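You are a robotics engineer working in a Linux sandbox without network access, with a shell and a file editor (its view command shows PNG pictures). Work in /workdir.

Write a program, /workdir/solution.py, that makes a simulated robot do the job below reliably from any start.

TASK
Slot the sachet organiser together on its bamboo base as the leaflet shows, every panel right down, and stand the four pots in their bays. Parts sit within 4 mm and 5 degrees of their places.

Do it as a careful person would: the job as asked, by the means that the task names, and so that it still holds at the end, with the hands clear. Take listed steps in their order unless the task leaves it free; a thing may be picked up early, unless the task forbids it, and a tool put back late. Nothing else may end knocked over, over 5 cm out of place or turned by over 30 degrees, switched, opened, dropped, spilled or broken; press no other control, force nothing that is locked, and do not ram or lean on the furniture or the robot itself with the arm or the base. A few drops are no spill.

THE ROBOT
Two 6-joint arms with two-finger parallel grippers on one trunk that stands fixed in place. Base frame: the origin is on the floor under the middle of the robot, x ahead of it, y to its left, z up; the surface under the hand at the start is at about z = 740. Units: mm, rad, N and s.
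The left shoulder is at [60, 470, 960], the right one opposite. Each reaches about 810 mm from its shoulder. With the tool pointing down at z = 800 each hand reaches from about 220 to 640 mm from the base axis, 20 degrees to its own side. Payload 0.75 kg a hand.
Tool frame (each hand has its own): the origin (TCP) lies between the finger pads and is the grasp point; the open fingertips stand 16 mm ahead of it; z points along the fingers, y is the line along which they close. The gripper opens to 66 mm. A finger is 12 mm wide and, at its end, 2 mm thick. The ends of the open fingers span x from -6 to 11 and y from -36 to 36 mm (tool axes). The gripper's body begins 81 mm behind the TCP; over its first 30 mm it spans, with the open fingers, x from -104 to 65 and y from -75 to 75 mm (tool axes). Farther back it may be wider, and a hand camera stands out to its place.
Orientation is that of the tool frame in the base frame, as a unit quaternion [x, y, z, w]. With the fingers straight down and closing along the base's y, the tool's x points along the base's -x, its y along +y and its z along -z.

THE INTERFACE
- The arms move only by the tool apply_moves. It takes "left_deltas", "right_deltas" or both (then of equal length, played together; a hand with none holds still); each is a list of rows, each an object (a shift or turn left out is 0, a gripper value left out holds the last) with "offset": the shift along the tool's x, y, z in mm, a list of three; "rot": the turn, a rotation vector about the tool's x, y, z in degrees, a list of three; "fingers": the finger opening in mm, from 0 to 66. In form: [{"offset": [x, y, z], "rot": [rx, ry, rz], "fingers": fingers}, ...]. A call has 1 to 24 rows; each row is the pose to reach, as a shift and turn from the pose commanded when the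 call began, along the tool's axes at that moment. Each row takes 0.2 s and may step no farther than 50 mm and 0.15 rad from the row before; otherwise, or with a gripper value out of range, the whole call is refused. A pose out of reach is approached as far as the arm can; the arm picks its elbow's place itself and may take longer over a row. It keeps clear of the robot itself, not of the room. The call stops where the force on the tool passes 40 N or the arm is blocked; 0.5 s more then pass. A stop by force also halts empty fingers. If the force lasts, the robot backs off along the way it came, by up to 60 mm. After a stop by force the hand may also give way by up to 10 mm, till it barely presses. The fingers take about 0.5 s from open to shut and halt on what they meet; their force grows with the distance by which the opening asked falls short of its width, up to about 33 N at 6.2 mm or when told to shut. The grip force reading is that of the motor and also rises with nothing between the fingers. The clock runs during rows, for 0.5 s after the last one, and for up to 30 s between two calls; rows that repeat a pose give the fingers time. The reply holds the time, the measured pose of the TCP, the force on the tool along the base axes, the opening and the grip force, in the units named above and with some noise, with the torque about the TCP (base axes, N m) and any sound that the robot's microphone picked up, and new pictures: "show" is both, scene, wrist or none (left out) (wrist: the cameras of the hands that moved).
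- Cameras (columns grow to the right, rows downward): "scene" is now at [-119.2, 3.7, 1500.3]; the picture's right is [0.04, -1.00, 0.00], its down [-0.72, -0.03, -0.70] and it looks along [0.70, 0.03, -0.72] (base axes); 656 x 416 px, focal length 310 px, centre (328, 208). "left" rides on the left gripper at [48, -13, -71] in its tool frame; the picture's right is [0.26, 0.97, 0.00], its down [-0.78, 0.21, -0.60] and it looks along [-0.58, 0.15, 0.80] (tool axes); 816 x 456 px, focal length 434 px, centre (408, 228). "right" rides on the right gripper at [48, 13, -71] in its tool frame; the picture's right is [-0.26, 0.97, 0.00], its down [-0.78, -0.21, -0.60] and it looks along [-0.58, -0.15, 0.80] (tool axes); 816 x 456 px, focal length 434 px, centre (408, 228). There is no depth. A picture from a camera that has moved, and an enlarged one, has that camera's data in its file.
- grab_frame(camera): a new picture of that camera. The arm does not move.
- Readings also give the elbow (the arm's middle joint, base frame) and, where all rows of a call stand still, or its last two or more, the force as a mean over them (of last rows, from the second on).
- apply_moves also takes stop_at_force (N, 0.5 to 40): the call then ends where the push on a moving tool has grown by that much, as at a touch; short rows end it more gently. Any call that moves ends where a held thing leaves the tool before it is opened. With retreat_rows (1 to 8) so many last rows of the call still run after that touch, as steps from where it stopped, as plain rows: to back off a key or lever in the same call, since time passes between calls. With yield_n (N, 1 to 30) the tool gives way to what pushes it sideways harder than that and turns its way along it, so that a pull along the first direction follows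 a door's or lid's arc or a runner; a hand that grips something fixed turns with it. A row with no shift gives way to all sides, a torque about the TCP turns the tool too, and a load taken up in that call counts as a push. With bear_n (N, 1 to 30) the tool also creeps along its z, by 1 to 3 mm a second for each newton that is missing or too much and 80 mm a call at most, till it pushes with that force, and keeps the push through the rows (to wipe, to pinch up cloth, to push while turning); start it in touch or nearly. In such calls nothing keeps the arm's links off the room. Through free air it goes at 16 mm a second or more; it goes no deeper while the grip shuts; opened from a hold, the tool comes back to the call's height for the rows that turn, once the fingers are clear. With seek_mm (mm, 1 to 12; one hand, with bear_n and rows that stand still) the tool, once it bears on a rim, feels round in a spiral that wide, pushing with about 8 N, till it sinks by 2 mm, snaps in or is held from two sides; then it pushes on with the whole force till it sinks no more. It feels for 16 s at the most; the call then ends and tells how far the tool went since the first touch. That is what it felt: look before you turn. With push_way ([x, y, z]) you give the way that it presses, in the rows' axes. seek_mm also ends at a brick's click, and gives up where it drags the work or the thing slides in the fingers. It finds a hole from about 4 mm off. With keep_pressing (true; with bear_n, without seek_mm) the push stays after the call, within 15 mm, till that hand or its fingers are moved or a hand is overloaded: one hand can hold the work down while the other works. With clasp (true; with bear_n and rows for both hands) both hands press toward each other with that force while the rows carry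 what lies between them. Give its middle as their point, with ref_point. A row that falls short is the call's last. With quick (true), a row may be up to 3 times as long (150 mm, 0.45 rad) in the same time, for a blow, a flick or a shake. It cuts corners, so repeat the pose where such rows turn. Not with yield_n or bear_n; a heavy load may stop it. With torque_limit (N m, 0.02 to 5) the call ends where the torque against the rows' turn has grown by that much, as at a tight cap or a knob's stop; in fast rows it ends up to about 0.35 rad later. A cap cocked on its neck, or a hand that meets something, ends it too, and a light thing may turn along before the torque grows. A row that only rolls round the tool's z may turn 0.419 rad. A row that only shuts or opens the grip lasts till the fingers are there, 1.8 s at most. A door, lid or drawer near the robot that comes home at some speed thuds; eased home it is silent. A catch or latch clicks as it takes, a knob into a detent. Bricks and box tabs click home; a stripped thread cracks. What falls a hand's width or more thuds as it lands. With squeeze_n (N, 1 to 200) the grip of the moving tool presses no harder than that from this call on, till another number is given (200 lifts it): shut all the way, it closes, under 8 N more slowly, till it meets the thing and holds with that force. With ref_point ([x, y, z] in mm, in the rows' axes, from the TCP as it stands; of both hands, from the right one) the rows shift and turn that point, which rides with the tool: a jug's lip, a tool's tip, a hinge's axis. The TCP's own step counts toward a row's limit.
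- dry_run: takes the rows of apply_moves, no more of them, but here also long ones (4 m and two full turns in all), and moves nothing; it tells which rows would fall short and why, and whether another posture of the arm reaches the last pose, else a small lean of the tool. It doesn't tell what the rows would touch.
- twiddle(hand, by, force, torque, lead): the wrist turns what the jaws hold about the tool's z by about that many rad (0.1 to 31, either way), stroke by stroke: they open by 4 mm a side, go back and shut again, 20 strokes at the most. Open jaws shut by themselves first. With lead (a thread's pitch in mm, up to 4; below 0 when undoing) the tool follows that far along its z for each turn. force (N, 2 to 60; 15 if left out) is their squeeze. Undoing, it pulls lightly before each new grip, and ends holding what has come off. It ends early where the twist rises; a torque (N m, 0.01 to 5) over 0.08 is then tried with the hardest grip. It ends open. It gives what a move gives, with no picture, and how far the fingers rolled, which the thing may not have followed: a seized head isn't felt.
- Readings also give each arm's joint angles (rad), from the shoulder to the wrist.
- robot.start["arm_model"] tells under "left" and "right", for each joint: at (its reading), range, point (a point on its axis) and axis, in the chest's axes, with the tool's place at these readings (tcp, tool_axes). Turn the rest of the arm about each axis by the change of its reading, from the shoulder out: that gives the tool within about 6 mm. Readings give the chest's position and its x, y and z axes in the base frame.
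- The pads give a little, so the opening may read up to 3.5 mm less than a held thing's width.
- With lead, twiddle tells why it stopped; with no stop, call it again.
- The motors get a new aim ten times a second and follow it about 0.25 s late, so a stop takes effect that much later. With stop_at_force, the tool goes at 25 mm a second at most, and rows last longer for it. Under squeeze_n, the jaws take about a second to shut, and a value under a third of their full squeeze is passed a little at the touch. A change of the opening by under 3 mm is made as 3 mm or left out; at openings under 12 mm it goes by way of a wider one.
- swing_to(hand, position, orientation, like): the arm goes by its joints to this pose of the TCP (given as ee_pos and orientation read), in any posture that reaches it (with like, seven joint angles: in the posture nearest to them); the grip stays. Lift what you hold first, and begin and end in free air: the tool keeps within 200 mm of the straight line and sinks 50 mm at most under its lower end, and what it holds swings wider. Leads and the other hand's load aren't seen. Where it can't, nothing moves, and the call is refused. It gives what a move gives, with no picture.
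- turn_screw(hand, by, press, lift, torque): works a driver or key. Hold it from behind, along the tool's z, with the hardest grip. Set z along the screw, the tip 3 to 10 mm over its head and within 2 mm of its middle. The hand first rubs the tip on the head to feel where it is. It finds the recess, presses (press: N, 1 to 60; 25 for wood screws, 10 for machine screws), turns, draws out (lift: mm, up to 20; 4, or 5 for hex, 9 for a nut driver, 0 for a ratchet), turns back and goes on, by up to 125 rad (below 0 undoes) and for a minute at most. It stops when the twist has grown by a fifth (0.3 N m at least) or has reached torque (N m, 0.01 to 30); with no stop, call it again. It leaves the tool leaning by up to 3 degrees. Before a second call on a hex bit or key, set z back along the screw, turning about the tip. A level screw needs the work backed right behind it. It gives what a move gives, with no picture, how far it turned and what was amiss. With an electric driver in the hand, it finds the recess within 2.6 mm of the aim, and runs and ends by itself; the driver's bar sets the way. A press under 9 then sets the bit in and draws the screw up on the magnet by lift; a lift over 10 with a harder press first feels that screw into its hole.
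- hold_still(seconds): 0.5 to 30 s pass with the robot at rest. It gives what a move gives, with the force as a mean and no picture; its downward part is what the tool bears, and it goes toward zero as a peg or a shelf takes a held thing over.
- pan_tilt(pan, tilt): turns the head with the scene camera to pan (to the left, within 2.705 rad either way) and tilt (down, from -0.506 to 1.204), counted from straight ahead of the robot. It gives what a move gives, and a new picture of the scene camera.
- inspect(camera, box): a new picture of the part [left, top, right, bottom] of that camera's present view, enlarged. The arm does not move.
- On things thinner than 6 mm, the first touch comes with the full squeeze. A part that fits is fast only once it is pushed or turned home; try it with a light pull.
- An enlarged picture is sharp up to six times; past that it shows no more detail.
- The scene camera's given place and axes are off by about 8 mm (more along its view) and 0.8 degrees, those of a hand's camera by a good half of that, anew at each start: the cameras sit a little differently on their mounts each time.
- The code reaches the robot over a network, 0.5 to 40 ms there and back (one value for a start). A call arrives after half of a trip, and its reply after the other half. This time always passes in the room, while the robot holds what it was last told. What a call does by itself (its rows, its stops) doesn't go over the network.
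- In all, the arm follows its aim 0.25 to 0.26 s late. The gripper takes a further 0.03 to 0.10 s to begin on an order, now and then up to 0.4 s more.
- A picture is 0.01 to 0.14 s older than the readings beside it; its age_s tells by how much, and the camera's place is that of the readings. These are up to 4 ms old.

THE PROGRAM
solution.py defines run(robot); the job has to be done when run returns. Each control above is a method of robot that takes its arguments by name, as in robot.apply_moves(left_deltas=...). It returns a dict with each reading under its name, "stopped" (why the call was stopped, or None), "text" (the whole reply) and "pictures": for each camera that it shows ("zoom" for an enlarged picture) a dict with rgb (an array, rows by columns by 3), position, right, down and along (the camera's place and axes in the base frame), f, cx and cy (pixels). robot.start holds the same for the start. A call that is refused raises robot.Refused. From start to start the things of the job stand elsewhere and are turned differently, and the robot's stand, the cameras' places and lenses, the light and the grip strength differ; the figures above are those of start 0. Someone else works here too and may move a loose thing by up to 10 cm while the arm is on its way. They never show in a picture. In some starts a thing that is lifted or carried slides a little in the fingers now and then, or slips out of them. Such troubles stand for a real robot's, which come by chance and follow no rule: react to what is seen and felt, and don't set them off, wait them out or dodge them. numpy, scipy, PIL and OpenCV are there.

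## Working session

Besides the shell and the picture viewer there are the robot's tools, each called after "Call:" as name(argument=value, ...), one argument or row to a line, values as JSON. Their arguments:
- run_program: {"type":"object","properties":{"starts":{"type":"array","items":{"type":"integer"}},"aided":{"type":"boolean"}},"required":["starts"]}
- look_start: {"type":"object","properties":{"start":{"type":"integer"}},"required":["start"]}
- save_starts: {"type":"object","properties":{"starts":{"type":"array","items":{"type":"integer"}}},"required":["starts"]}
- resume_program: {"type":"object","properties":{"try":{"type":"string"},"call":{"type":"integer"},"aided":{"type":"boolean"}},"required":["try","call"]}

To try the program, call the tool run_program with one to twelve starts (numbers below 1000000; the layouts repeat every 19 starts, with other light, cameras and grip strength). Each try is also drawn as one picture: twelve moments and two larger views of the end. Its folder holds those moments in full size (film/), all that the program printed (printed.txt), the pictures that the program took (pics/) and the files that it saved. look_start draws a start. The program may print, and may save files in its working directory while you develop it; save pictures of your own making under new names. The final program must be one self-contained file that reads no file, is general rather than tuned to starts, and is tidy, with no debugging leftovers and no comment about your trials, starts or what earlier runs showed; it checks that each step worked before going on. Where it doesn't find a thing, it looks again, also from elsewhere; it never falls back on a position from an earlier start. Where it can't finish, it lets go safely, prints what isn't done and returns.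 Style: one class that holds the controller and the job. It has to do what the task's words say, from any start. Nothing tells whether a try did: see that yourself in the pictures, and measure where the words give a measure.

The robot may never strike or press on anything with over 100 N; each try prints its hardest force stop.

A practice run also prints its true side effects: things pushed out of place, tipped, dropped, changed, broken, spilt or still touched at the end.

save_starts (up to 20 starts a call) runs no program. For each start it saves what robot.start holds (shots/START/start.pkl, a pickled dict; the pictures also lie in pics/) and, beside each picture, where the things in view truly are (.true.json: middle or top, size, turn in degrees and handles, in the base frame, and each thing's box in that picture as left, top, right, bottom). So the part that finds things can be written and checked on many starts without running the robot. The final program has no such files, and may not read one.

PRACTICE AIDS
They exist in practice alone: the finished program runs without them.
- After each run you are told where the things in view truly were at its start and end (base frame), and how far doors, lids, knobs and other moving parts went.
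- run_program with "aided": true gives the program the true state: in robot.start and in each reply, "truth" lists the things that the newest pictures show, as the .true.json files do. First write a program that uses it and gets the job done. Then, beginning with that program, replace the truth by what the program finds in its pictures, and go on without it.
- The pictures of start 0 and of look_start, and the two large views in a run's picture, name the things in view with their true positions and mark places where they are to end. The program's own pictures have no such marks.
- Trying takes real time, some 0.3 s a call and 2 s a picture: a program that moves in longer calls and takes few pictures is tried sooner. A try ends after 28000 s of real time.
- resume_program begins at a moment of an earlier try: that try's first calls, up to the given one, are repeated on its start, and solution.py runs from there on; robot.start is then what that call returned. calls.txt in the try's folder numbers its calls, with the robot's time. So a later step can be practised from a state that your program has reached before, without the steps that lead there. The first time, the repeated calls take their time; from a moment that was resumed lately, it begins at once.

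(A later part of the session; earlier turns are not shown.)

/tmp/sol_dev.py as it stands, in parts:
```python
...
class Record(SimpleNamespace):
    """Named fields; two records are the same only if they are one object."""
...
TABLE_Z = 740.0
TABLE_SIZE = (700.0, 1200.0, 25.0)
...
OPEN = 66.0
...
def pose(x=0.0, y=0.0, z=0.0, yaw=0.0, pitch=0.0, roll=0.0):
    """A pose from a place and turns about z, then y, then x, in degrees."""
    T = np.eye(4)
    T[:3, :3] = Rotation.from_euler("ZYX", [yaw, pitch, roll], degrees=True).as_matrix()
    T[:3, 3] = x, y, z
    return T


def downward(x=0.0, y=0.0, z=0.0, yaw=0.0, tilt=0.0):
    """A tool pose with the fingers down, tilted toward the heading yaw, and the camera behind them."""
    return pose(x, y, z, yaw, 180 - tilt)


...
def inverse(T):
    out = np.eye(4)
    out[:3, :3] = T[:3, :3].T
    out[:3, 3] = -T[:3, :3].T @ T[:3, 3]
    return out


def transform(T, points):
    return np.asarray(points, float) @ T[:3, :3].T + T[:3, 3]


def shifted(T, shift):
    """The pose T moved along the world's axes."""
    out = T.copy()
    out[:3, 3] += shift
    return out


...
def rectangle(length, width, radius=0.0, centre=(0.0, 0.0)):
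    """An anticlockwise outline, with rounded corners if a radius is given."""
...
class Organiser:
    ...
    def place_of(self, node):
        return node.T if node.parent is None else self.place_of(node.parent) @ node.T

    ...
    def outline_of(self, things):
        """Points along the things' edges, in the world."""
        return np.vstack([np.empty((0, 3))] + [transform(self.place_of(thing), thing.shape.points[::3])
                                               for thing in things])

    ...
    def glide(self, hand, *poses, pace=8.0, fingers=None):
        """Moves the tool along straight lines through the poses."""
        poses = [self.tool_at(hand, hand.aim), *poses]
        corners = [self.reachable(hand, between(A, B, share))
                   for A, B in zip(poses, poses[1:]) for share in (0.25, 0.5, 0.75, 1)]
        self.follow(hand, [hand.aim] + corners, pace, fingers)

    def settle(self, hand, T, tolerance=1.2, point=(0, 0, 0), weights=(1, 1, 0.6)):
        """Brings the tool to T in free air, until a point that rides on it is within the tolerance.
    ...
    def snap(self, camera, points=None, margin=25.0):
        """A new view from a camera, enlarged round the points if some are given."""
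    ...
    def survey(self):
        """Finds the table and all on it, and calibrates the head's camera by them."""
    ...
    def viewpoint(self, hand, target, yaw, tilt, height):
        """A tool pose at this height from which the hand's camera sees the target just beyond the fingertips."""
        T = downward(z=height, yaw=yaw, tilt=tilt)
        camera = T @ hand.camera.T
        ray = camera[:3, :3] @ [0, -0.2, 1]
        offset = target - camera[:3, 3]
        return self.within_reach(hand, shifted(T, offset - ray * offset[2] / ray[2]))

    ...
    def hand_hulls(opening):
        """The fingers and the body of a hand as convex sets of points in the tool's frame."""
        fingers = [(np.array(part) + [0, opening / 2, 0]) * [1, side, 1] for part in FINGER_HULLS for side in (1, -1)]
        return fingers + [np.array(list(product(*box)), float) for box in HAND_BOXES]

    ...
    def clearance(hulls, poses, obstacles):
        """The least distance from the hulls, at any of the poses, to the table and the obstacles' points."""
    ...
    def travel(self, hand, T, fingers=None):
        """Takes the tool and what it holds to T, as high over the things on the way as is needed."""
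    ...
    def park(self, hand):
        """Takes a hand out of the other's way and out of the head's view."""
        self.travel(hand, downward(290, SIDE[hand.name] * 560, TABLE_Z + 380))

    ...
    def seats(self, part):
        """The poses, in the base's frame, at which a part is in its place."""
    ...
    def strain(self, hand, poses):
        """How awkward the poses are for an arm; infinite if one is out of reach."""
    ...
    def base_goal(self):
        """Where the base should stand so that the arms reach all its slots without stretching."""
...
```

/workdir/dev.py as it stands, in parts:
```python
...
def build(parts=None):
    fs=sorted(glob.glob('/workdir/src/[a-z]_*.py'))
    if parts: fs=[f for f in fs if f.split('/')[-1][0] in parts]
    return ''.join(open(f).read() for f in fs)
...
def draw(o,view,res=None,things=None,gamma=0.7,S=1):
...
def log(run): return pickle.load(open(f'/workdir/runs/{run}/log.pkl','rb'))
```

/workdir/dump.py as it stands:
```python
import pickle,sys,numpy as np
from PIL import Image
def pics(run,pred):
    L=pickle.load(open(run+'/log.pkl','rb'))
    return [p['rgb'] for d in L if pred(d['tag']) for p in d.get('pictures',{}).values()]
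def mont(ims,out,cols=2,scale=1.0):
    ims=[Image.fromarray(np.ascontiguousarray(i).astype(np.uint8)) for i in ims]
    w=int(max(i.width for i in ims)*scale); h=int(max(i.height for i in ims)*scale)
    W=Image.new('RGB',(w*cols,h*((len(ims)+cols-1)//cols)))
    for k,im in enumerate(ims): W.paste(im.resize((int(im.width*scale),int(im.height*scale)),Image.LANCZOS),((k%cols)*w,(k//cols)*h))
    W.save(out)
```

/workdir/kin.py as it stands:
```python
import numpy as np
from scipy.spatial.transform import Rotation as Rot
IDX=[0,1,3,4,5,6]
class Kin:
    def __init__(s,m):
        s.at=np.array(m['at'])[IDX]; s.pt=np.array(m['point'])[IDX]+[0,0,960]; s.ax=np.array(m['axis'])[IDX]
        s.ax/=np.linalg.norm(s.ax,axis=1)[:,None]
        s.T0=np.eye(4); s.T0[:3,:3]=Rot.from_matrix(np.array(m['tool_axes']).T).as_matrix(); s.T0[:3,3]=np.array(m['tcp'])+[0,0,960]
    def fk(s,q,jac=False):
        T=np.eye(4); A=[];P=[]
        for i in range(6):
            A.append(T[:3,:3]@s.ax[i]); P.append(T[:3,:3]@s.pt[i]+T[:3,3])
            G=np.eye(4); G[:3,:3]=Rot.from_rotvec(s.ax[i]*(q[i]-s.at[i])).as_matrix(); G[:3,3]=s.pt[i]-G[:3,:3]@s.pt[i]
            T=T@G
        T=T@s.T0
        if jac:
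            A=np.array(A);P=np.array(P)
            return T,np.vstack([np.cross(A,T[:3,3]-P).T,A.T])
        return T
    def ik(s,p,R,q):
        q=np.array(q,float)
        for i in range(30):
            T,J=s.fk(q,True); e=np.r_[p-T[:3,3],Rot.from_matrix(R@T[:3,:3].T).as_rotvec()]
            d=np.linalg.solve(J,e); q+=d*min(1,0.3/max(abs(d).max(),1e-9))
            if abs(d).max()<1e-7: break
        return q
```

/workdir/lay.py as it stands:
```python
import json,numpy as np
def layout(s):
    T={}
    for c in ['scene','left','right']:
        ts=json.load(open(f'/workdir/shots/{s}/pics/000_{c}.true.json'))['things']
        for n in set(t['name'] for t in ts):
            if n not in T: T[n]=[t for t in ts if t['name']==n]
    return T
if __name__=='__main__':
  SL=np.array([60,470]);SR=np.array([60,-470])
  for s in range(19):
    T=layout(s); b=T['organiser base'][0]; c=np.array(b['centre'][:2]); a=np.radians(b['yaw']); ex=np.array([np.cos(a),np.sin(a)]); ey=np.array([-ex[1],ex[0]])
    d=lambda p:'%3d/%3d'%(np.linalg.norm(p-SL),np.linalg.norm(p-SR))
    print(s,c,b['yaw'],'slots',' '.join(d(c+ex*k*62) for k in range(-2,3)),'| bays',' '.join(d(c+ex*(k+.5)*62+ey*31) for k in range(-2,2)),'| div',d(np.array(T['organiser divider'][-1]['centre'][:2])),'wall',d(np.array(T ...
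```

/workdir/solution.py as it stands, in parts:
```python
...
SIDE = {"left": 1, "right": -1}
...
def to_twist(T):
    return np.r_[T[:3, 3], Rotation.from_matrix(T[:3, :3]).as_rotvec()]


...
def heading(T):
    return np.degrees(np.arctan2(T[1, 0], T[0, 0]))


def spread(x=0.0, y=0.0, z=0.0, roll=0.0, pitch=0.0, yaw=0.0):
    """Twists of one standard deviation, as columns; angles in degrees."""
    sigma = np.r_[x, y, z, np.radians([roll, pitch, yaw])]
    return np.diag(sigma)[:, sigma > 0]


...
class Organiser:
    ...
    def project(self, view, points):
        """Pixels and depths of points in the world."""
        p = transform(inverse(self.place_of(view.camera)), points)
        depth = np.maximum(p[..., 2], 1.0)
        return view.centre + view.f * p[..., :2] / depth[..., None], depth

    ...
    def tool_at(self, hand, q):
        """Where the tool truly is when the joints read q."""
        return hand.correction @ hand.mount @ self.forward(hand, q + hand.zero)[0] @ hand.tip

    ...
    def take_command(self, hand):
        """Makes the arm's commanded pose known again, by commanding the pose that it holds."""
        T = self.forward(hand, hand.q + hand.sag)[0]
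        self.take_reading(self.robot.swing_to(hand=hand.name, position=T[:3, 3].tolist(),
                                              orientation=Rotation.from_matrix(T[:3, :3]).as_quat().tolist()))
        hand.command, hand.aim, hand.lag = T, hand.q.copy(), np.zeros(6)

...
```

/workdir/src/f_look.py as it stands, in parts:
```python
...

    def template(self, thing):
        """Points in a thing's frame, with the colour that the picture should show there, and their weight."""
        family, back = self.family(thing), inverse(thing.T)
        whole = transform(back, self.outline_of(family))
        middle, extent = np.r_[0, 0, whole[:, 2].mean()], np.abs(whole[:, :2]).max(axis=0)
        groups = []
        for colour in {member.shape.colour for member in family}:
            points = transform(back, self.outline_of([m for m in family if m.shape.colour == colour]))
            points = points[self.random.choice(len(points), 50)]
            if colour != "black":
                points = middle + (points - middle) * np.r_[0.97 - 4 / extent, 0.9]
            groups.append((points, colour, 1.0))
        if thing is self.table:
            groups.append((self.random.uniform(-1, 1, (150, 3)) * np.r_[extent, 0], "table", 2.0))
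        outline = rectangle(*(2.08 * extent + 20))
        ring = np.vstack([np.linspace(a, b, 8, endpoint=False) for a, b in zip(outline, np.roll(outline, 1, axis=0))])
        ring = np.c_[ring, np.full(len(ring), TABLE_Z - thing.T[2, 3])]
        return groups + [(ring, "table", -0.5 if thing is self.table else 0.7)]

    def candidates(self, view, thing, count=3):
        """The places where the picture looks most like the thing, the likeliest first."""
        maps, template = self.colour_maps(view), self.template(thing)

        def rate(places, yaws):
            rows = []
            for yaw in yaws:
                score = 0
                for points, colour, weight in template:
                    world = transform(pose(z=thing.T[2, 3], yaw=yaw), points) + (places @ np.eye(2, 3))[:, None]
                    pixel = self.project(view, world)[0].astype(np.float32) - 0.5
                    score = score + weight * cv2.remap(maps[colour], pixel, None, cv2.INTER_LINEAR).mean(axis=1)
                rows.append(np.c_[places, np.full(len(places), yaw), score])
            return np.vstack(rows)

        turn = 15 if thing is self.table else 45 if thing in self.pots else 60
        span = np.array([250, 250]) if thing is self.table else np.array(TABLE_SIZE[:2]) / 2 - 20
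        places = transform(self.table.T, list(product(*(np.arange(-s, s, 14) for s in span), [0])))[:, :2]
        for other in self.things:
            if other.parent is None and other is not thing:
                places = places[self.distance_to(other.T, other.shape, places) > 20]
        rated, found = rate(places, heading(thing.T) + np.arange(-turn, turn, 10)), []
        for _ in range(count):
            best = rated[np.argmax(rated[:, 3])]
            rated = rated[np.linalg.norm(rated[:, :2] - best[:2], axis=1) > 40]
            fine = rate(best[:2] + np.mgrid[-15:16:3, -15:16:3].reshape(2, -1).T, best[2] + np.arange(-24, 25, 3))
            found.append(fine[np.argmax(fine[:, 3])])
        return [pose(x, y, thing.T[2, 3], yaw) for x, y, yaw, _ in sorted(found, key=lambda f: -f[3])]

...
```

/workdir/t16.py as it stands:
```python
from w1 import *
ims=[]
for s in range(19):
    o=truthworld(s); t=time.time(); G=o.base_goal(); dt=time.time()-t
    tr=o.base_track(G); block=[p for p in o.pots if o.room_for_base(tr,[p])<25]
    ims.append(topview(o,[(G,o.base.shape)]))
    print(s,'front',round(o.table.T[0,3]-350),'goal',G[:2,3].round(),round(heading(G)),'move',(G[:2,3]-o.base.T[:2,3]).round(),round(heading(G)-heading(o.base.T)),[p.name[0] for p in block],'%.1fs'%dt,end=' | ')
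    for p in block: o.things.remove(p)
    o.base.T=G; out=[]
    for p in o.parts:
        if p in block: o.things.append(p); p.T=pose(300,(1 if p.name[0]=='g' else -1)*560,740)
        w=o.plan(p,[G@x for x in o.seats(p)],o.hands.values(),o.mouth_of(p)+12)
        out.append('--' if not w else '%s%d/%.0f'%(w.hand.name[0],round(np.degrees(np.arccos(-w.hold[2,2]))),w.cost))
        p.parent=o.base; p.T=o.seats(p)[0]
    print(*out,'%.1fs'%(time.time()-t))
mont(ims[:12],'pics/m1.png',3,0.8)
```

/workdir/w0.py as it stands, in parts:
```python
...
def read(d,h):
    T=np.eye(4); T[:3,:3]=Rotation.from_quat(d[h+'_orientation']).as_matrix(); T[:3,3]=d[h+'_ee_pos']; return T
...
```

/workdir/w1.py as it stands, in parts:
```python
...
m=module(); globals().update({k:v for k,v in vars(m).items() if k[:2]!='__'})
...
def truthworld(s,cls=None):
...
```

View /workdir/pics/m1.png

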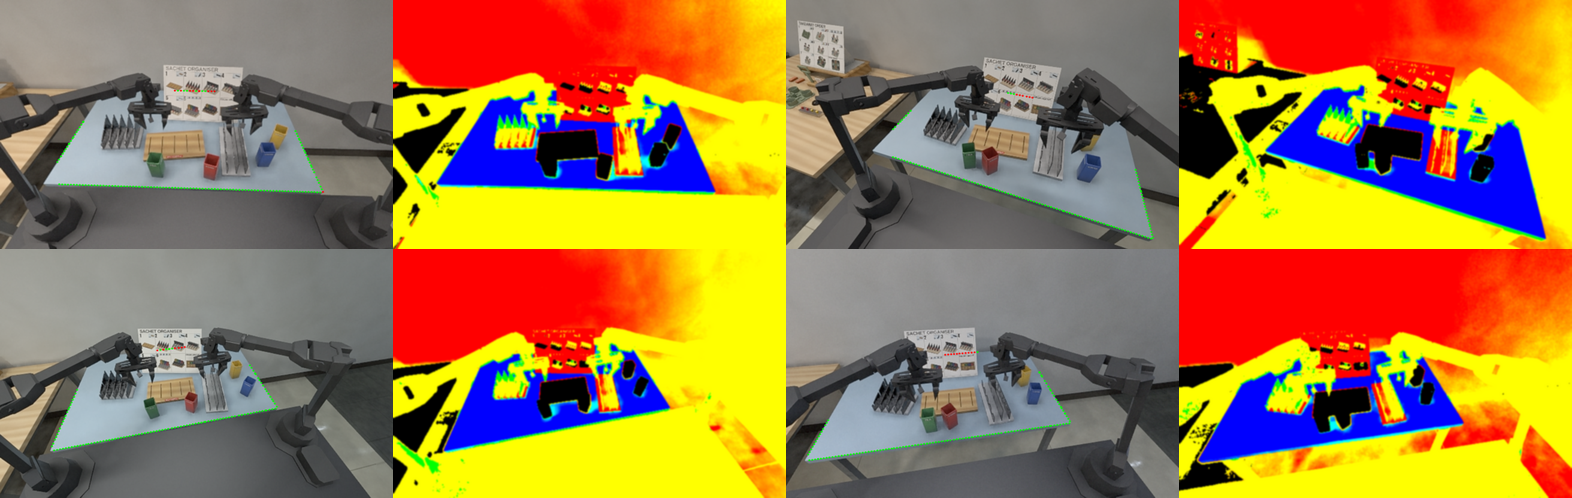

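```bash
cd /workdir; python3 - <<'EOF'
s=open('src/f_look.py').read()
a=s.index("    def template(self, thing):"); b=s.index("    def candidates(")
s=s[:a]+'''    def template(self, thing):
        """Points in a thing's frame, with the colour that the picture should show there, and their weight."""
        def ring(size):
            outline = np.c_[rectangle(*size), np.full(4, TABLE_Z - thing.T[2, 3])]
            return np.linspace(outline, np.roll(outline, 1, axis=0), 12, endpoint=False).reshape(-1, 3)

        if thing is self.table:
            rings = [ring(np.array(TABLE_SIZE[:2]) + margin) for margin in (-30, 30)]
            return [(points[points[:, 0] < 0], "table", weight) for points, weight in zip(rings, (1, -1))]
        family, back = self.family(thing), inverse(thing.T)
        whole = transform(back, self.outline_of(family))
        middle, extent = np.r_[0, 0, whole[:, 2].mean()], np.abs(whole[:, :2]).max(axis=0)
        groups = [(ring(2.08 * extent + 20), "table", 0.7)]
        for colour in sorted({member.shape.colour for member in family}):
            points = transform(back, self.outline_of([m for m in family if m.shape.colour == colour]))
            points = points[np.linspace(0, len(points) - 1, 60).astype(int)]
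            if colour != "black":
                points = middle + (points - middle) * np.r_[0.97 - 4 / extent, 0.9]
            groups.append((points, colour, 1.0))
        return groups

'''+s[b:]
open('src/f_look.py','w').write(s)
EOF
python3 t16.py; python3 t14.py
```

```text
0 front 233 goal [333.  87.] -91 move [-120.  -60.] -8 ['g', 'r'] 0.4s | l10/0 l10/0 l10/0 l10/0 l25/2 r30/4 r20/5 r15/5 r50/9 l0/0 r30/3 r20/2 1.2s
1 front 268 goal [407.  56.] -109 move [-70.  20.] -20 ['g', 'r'] 0.4s | l10/0 l10/0 l15/0 l25/1 l35/3 r30/3 r20/4 r20/3 r50/8 l20/3 r30/3 r10/2 1.1s
2 front 273 goal [391.  74.] -98 move [-130.  -20.] -20 ['g', 'r'] 0.5s | l10/0 l10/0 l10/0 l20/1 l25/4 r30/5 r20/5 r20/3 -- l10/1 r40/4 r20/2 1.0s
3 front 275 goal [369. 121.] -90 move [-120.  -40.] 4 ['g', 'r'] 0.5s | l10/0 l10/0 l10/0 l10/0 l25/2 r35/7 r20/6 -- -- l0/0 r40/5 r30/3 1.0s
4 front 237 goal [372.  63.] -107 move [-120.   40.] -48 ['g', 'r'] 0.4s | l10/0 l10/0 l10/0 l15/1 l25/2 r30/3 r20/3 r20/3 r50/7 l10/1 r30/3 r10/1 1.0s
5 front 226 goal [330.  86.] -94 move [-110.    0.] -8 ['g', 'r'] 0.5s | l10/0 l10/0 l10/0 l10/0 l25/2 r30/4 r20/3 r15/4 r50/8 l0/0 r30/3 r10/2 1.1s
6 front 287 goal [390.  89.] -92 move [-150.  -30.] -16 ['g', 'r'] 0.5s | l10/0 l10/0 l10/0 l15/1 l30/3 r30/6 r20/5 -- -- l10/1 r40/5 r30/3 1.0s
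7 front 278 goal [374. 156.] -88 move [-160.  -20.] -4 ['g', 'r'] 0.5s | l10/0 l10/0 l10/0 l10/0 l15/1 r35/10 r20/9 -- -- l0/0 r50/7 r40/5 0.9s
8 front 338 goal [435.  79.] -89 move [-100.  -40.] -4 ['g', 'r'] 0.5s | l20/1 l15/1 l15/1 l30/2 l40/6 r35/9 r20/7 r15/5 -- l20/2 r50/6 r30/5 1.0s
9 front 279 goal [411.  85.] -106 move [-140.  -20.] -20 ['g', 'r'] 0.4s | l10/0 l15/0 l15/1 l20/1 l30/2 r30/5 r20/5 r15/5 -- l10/2 r40/4 r20/2 1.0s
10 front 231 goal [366.  68.] -107 move [-110.   20.] -16 ['g', 'r'] 0.4s | l10/0 l10/0 l10/0 l15/1 l30/2 r30/3 r20/3 r20/3 r50/7 l10/1 r30/3 r10/1 1.1s
11 front 224 goal [339.  17.] -99 move [-150.   10.] -16 ['g', 'r'] 0.5s | l10/0 l10/0 l10/0 l25/2 l35/7 r20/2 r15/2 r5/3 r30/6 l10/1 r20/1 r0/0 1.2s
12 front 282 goal [428.  56.] -114 move [-100.   10.] -36 ['g', 'r'] 0.4s | l10/0 l10/0 l20/1 l25/1 l35/3 r30/4 r20/4 r15/5 -- l20/5 r30/3 r20/2 1.1s
13 front 285 goal [390. 130.] -92 move [-160.  -40.] -8 ['g', 'r'] 0.5s | l10/0 l10/0 l10/0 l10/0 l25/2 r35/8 r20/7 r15/6 -- l0/0 r50/6 r30/4 0.9s
14 front 222 goal [315. 120.] -90 move [-140.  -30.] 0 ['g', 'r'] 0.5s | l10/0 l10/0 l10/0 l10/0 l10/1 r30/5 r20/5 r15/6 -- l0/0 r40/4 r20/2 1.1s
15 front 328 goal [465.  60.] -110 move [-90.  10.] -20 ['g', 'r'] 0.5s | l15/0 l20/1 l25/1 l35/2 l40/4 r30/5 r20/5 r15/5 -- l40/8 r40/4 r30/3 1.0s
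16 front 221 goal [317. 105.] -91 move [-170.  -20.] 8 ['g', 'r'] 0.4s | l10/0 l10/0 l10/0 l10/0 l15/1 r30/4 r20/4 r20/3 -- l0/0 r30/4 r20/2 0.9s
17 front 285 goal [390.  92.] -93 move [-140.  -10.] -8 ['g', 'r'] 0.5s | l10/0 l10/0 l10/0 l15/1 l30/3 r30/6 r20/5 r15/5 -- l0/1 r40/5 r30/3 1.0s
18 front 235 goal [364.  70.] -105 move [-120.  -60.] -16 ['g', 'r'] 0.4s | l10/0 l10/0 l10/0 l15/1 l30/2 r30/3 r20/3 r20/4 r50/7 l10/1 r30/3 r10/1 1.1s
19 6.7 gauge [ 6. -4.] -0.1 [-2.  1.  0.  3. -1.  0.  5. -1.  0. -1. -2.  1.  4. -2.  1.  1. -2.  1.] [580. 100.]
20 6.8 gauge [-2. 11.] 1.4 [-2.  2.  1.  3. -1.  1.  5. -1.  1. -1. -1.  0.  5. -2. -0. -0. -1.  1.] [629.  51.]
21 6.7 gauge [-2.  4.] 0.3 [-2. -0.  0.  1. -1.  1.  3. -1.  1. -1. -0.  1.  3. -2.  0. -0. -1.  0.] [629.  99.]
22 6.9 gauge [  4. -19.] -1.3 [-2.  1. -0.  1. -0.  1.  4. -1.  1.  0. -0.  0.  3. -2. -0.  0. -1.  0.] [629. 149.]
23 6.6 gauge [4. 9.] 0.3 [ 1.  2. -1. -0. -1. -0.  1. -2. -0.  0.  0. -0. -0. -1. -0.  0.  0. -0.] [579.  -0.]
24 6.9 gauge [-2. -3.] -0.3 [-1.  1. -0.  1. -1. -0.  2. -1.  1. -1. -0. -0.  2. -1.  0. -0. -0. -0.] [579.  99.]
25 6.5 gauge [-10.   7.] 0.5 [-2.  0. -0.  1. -1.  0.  4. -0.  0. -1. -1.  0.  2. -2. -1.  0. -2.  0.] [629. 100.]
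26 6.6 gauge [-11. -10.] -0.4 [-1.  1.  0.  1. -1.  0.  2. -1.  0. -0.  1.  0.  1. -2.  1.  0.  1.  0.] [629. 149.]
27 6.5 gauge [ 0. -1.] -0.2 [-1.  1.  1.  2. -0. -0.  3. -1.  0. -0.  0. -0.  2. -2. -0.  1. -1.  0.] [679. 100.]
28 6.7 gauge [ 4. -2.] -0.4 [ 2.  1. -0. -1.  0. -1. -1. -2. -0.  0.  2. -0. -2. -0.  0. -1.  1. -0.] [630.  99.]
```

```bash
cd /workdir; cat > t18.py <<'EOF'
from w1 import *
o=truthworld(3); G=o.base_goal(); o.base.T=G
for p in o.pots: o.things.remove(p)
for p in o.parts[:7]: p.parent=o.base; p.T=o.seats(p)[0]
p=o.walls[2]; H=o.right; st=o.place_of(p); goal=G@o.seats(p)[1]
ev=o.outline_of(o.things); ot=o.outline_of(set(o.things)-{p})
for x in (-13,-75,-137):
  for tilt in (10,15,20,25,30):
    hold=downward(x,0,18,0,tilt)@pose(z=-16); hs=o.hand_hulls(22)
    print(x,tilt,round(o.strain(H,[st@hold,shifted(st@hold,[0,0,50])]),1),round(o.strain(H,[goal@hold,shifted(goal@hold,[0,0,58])]),1),np.array([o.clearance([h],[st@hold],ev) for h in hs]),np.array([o.clearance([h],[goal@hold],ot) for h in hs]))
L=log('009_start0'); print(sorted(set(d['tag'] for d in L)))
L=log('010_start19'); print(sorted(set(d['tag'] for d in L)))
EOF
python3 t18.py
```

```text
-13 10 3.0 inf [ 8.24  8.42 15.61 22.51  5.68 30.85] [ 2.48  0.69 29.53  4.   15.   26.56]
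-13 15 1.8 3.4 [ 8.44  8.35 15.53 18.6  -2.8  27.45] [ 4.34  3.82 25.54  4.   12.19 23.47]
-13 20 1.0 1.9 [ 8.37  8.28 15.23 14.71 -6.47 20.38] [ 6.32  6.46 22.62  3.75 10.16 18.97]
-13 25 0.5 0.9 [ 8.3   8.23 11.27 13.71 -8.88 13.74] [ 6.41  8.54 19.46 -1.86  6.72 12.58]
-13 30 0.5 0.4 [  8.24   8.4    7.2   13.74 -16.98   7.13] [ 6.32  6.34 14.86 -5.82  1.58  6.43]
-75 10 0.3 0.6 [ 8.24  8.42  4.85 22.68 -6.2  30.85] [ 2.48  0.69 29.53  4.   15.   26.56]
-75 15 0.2 0.2 [ 8.44  8.35  4.85 18.75 -5.75 30.85] [ 4.34  3.82 25.54  4.   12.19 23.47]
-75 20 0.3 0.2 [ 8.37  8.28  4.85 14.84 -4.73 30.85] [ 6.32  6.46 22.62  3.75 10.16 21.1 ]
-75 25 0.5 0.2 [ 8.3   8.23  4.85 13.75 -3.22 30.85] [ 6.41  8.54 19.46 -1.86  9.01 19.49]
-75 30 0.8 0.4 [ 8.24  8.4   4.85 13.74 -7.19 27.55] [ 6.32  6.34 14.86 -5.82  7.43 17.85]
-137 10 0.2 0.1 [ 4.72  4.72 11.33 31.11  8.58 30.85] [ 2.48  0.69 32.1   9.48 22.65 32.21]
-137 15 0.3 0.1 [ 4.92  4.92 11.33 32.2  13.26 30.85] [ 4.34  3.82 33.6  11.79 23.79 33.38]
-137 20 0.5 0.2 [ 5.04  5.04 11.33 33.46 17.03 30.85] [ 6.32  6.46 36.07 14.4  26.24 34.93]
-137 25 0.7 0.4 [ 5.09  5.09 11.33 34.88 15.18 30.85] [ 6.41  8.54 38.05 17.3  28.53 36.72]
-137 30 1.0 0.7 [ 5.07  5.07 11.33 36.46 11.75 31.27] [ 6.32  8.43 40.   20.47 31.14 38.63]
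['fing', 'move', 'pt', 'slow', 'start', 'swing', 'z blue coffee pot', 'z green tea pot', 'z organiser base', 'z red straw pot', 'z yellow sugar pot', 'zfing']
['move', 'pt', 'start', 'z base', 'z blue coffee pot', 'z div', 'z green tea pot', 'z leaf', 'z red straw pot', 'z wall', 'z yellow sugar pot']
```

```bash
cd /workdir; cat > t19.py <<'EOF'
from w0 import *
L=log('009_start0'); D=[d for d in L if d['tag']=='zfing']; print(len(D),[(d['cam'],round(d['pictures']['zoom']['f'])) for d in D])
ims=[(255*(d['pictures']['zoom']['rgb']/255)**0.55) for d in D[:4]]
mont(ims,'pics/m1.png',2,1.0)
EOF
python3 t19.py
```

```text
2 [('left', 1610), ('right', 1610)]
```

View /workdir/pics/m1.png

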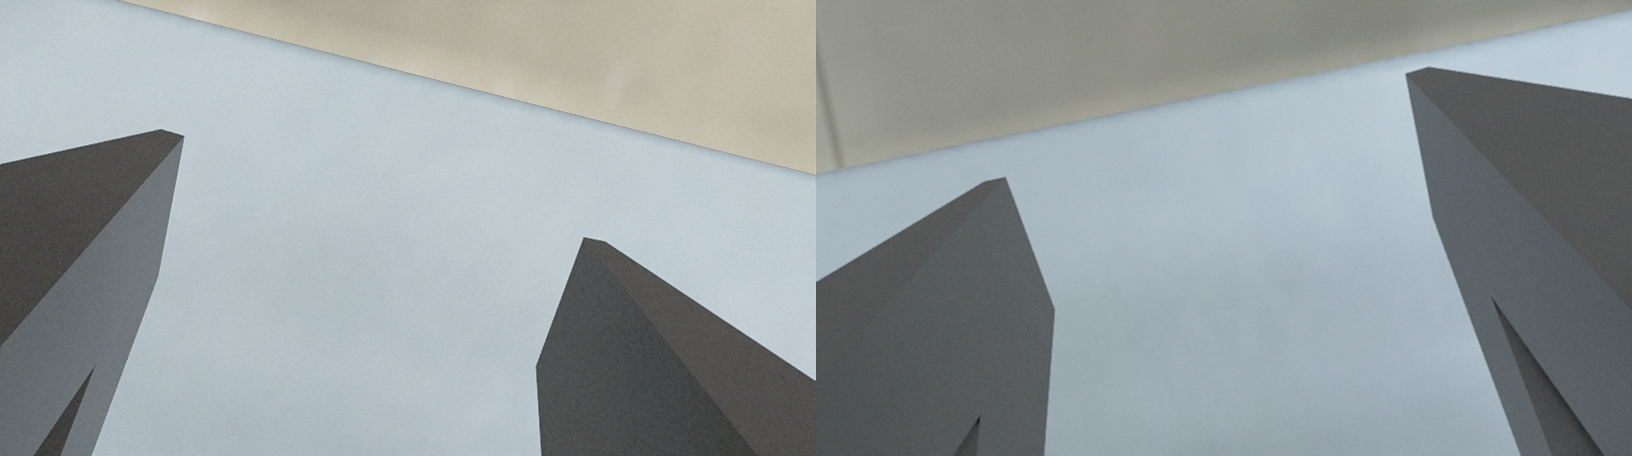

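```bash
cd /workdir; cat > src/i_move.py <<'EOF'

    # ------------------------------------------------------------------ taking and putting

    def look(self, hands, things, free, points, head=False, guesses=24):
        """Fits the things to close views of the points, and corrects the hands that saw them."""
        cameras = [hand.camera for hand in hands] + [self.head] * head
        views = [self.snap(camera, points) for camera in cameras]
        loose = [(hand.tool, spread(1, 1, 1, 0.25, 0.25, 0.25)) for hand in hands]
        result = self.fit(views, things, free + loose, guesses)
        for hand in hands:
            hand.correction = hand.tool.T @ inverse(self.tool_at(hand, hand.q)) @ hand.correction
        return result

    def watch(self, hand):
        """Takes a hand to where it looks at the base from its own side."""
        yaw = heading(self.base.T) + 90 - 75 * SIDE[hand.name]
        self.travel(hand, self.viewpoint(hand, self.base.T[:3, 3], yaw, 35, TABLE_Z + 215), OPEN)

    def prepare(self):
        for hand in self.hands.values():
            self.take_command(hand)
        for hand in self.hands.values():
            self.park(hand)
        self.survey()
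        for hand, holder in ((self.left, self.divider_holder), (self.right, self.wall_holder)):
            self.calibrate(hand, holder)
            self.park(hand)
EOF
cat > devrun.py <<'EOF'

# ---------------------------------------------------------------- development wrapper
import sys, os, pickle, time, json, traceback
sys.path.insert(0,'/workdir')
from dev import draw
from PIL import Image
np.set_printoptions(precision=1,suppress=True,linewidth=200)
CFG=json.load(open('/workdir/cfg.json'))
class Proxy:
    def __init__(s,robot): s._r=robot; s.start=robot.start; s.Refused=robot.Refused; s.n=0; s.truth=robot.start.get('truth'); s.log=[]; s.t=robot.start.get('time_s',0)
    def __getattr__(s,k):
        f=getattr(s._r,k)
        def g(**kw):
            r=f(**kw); s.n+=1; s.t=r.get('time_s',s.t)
            if r.get('truth'): s.truth=r['truth']
            s.log.append((s.n,k,kw,{a:b for a,b in r.items() if a not in('pictures',)}))
            return r
        return g
class Pk(pickle.Pickler):
    def reducer_override(s,o):
        if type(o).__name__=='Record' and not isinstance(o,type): return (mkrec,(),dict(vars(o)))
        return NotImplemented
import dev
dev.Record=Record; mkrec=dev.mkrec
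class Dev(Organiser):
    nfit=0; tag=''
    def say(s,*a): print('[%d %.0fs]'%(s.robot.n,s.robot.t),*a,flush=True)
    def fit(s,views,things,free,guesses=24):
        r=super().fit(views,things,free,guesses); s.nfit+=1; s.last=r
        if s.tag and hasattr(r,'groups'):
            os.makedirs('ov',exist_ok=True)
            for k,v in enumerate(views): Image.fromarray(draw(s,v,r)).save('ov/%04d_%03d_%s_%s.jpg'%(s.robot.n,s.nfit,s.tag,v.camera.name),quality=88)
        return r
    def shares(s,r): return ' '.join('%s %.2f/%d'%(t.name.replace(' ','_'),v.share,v.count) for t,v in r.seen.items() if v.count)
    def save(s,name):
        d={k:v for k,v in vars(s).items() if k not in('robot','last')}; d['reading']={k:v for k,v in s.reading.items() if k!='pictures'}
        with open('ck_%s.pkl'%name,'wb') as f: Pk(f).dump((s.robot.n,d))
        s.say('checkpoint',name)
    @classmethod
    def make(cls,robot):
        p=Proxy(robot)
        if not CFG.get('resume'): return cls(p)
        s=cls.__new__(cls); p.n,d=pickle.load(open(CFG['resume'],'rb')); vars(s).update(d); s.robot=p; return s
def run(robot):
    s=Test.make(robot)
    try: s.go()
    except Exception: traceback.print_exc(file=sys.stdout); s.save('end')
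    pickle.dump(s.robot.log,open('calls.pkl','wb'))
EOF
cat >> dev.py <<'EOF'
def mkrec(): return Record()
EOF
cat > mk.py <<'EOF'
import sys,json
from dev import build
json.dump(dict(a.split('=') for a in sys.argv[2:]),open('/workdir/cfg.json','w'))
open('/workdir/solution.py','w').write(build()+(open('/workdir/devrun.py').read()+open(sys.argv[1]).read() if len(sys.argv)>1 else ''))
EOF
cat > x2.py <<'EOF'
class Test(Dev):
    def explain(s,hand,sightings):
        before=s.tool_at(hand,hand.q); seen=hand.tool.T; super().explain(hand,sightings)
        f=lambda T:to_twist(inverse(T)@seen)*[1,1,1,573,573,573]
        s.say(hand.name,'pred',f(before),'res',f(hand.tool.T),'share %.2f'%(sum(v.share*v.count for v in s.last.seen.values())/sum(v.count for v in s.last.seen.values())))
    def calibrate(s,*a):
        s.tag='cal'; super().calibrate(*a); s.tag=''
    def calibrate_camera(s,hand):
        r=super().calibrate_camera(hand); s.say('camera',r,s.shares(s.last)); return r
    def go(s):
        s.prepare(); s.save('prepared')
        s.tag='side'
        s.travel(s.left,downward(380,170,1000,0,10),22)
        for k,yaw in enumerate((90,50)):
            s.travel(s.right,s.viewpoint(s.right,np.array([380,170,1030.]),yaw,62,1040.)@np.eye(4),OPEN) if 0 else s.travel(s.right,downward(380-300*np.cos(np.radians(yaw)),170-300*np.sin(np.radians(yaw)),1020,yaw,62),OPEN)
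            v=s.snap(s.right.camera,transform(s.left.tool.T,np.vstack(s.hand_hulls(22))))
            im=(255*(v.rgb/255)**.55).astype(np.uint8).copy()
            for h in s.hand_hulls(s.left.gap): cv2.polylines(im,[cv2.convexHull(s.project(v,transform(s.left.tool.T,h))[0].astype(np.int32))],True,(255,0,0),1)
            Image.fromarray(im).save('side%d.png'%k)
        s.save('side')
        rng=np.random.default_rng(1); s.park(s.right)
        for k in range(8):
            T=downward(rng.uniform(330,430),rng.uniform(0,250),930,0,rng.uniform(10,25)); s.travel(s.left,shifted(T,[0,0,30])); s.glide(s.left,T)
            f=lambda:to_twist(inverse(T)@s.left.tool.T)*[1,1,1,573,573,573]
            a=f(); n,t=s.robot.n,s.robot.t; s.settle(s.left,T,0.4); s.say('settle',a,f(),s.robot.n-n,round(s.robot.t-t))
EOF
python3 mk.py x2.py; python3 -c "import ast;ast.parse(open('solution.py').read())"
```

```text
(no output)
```

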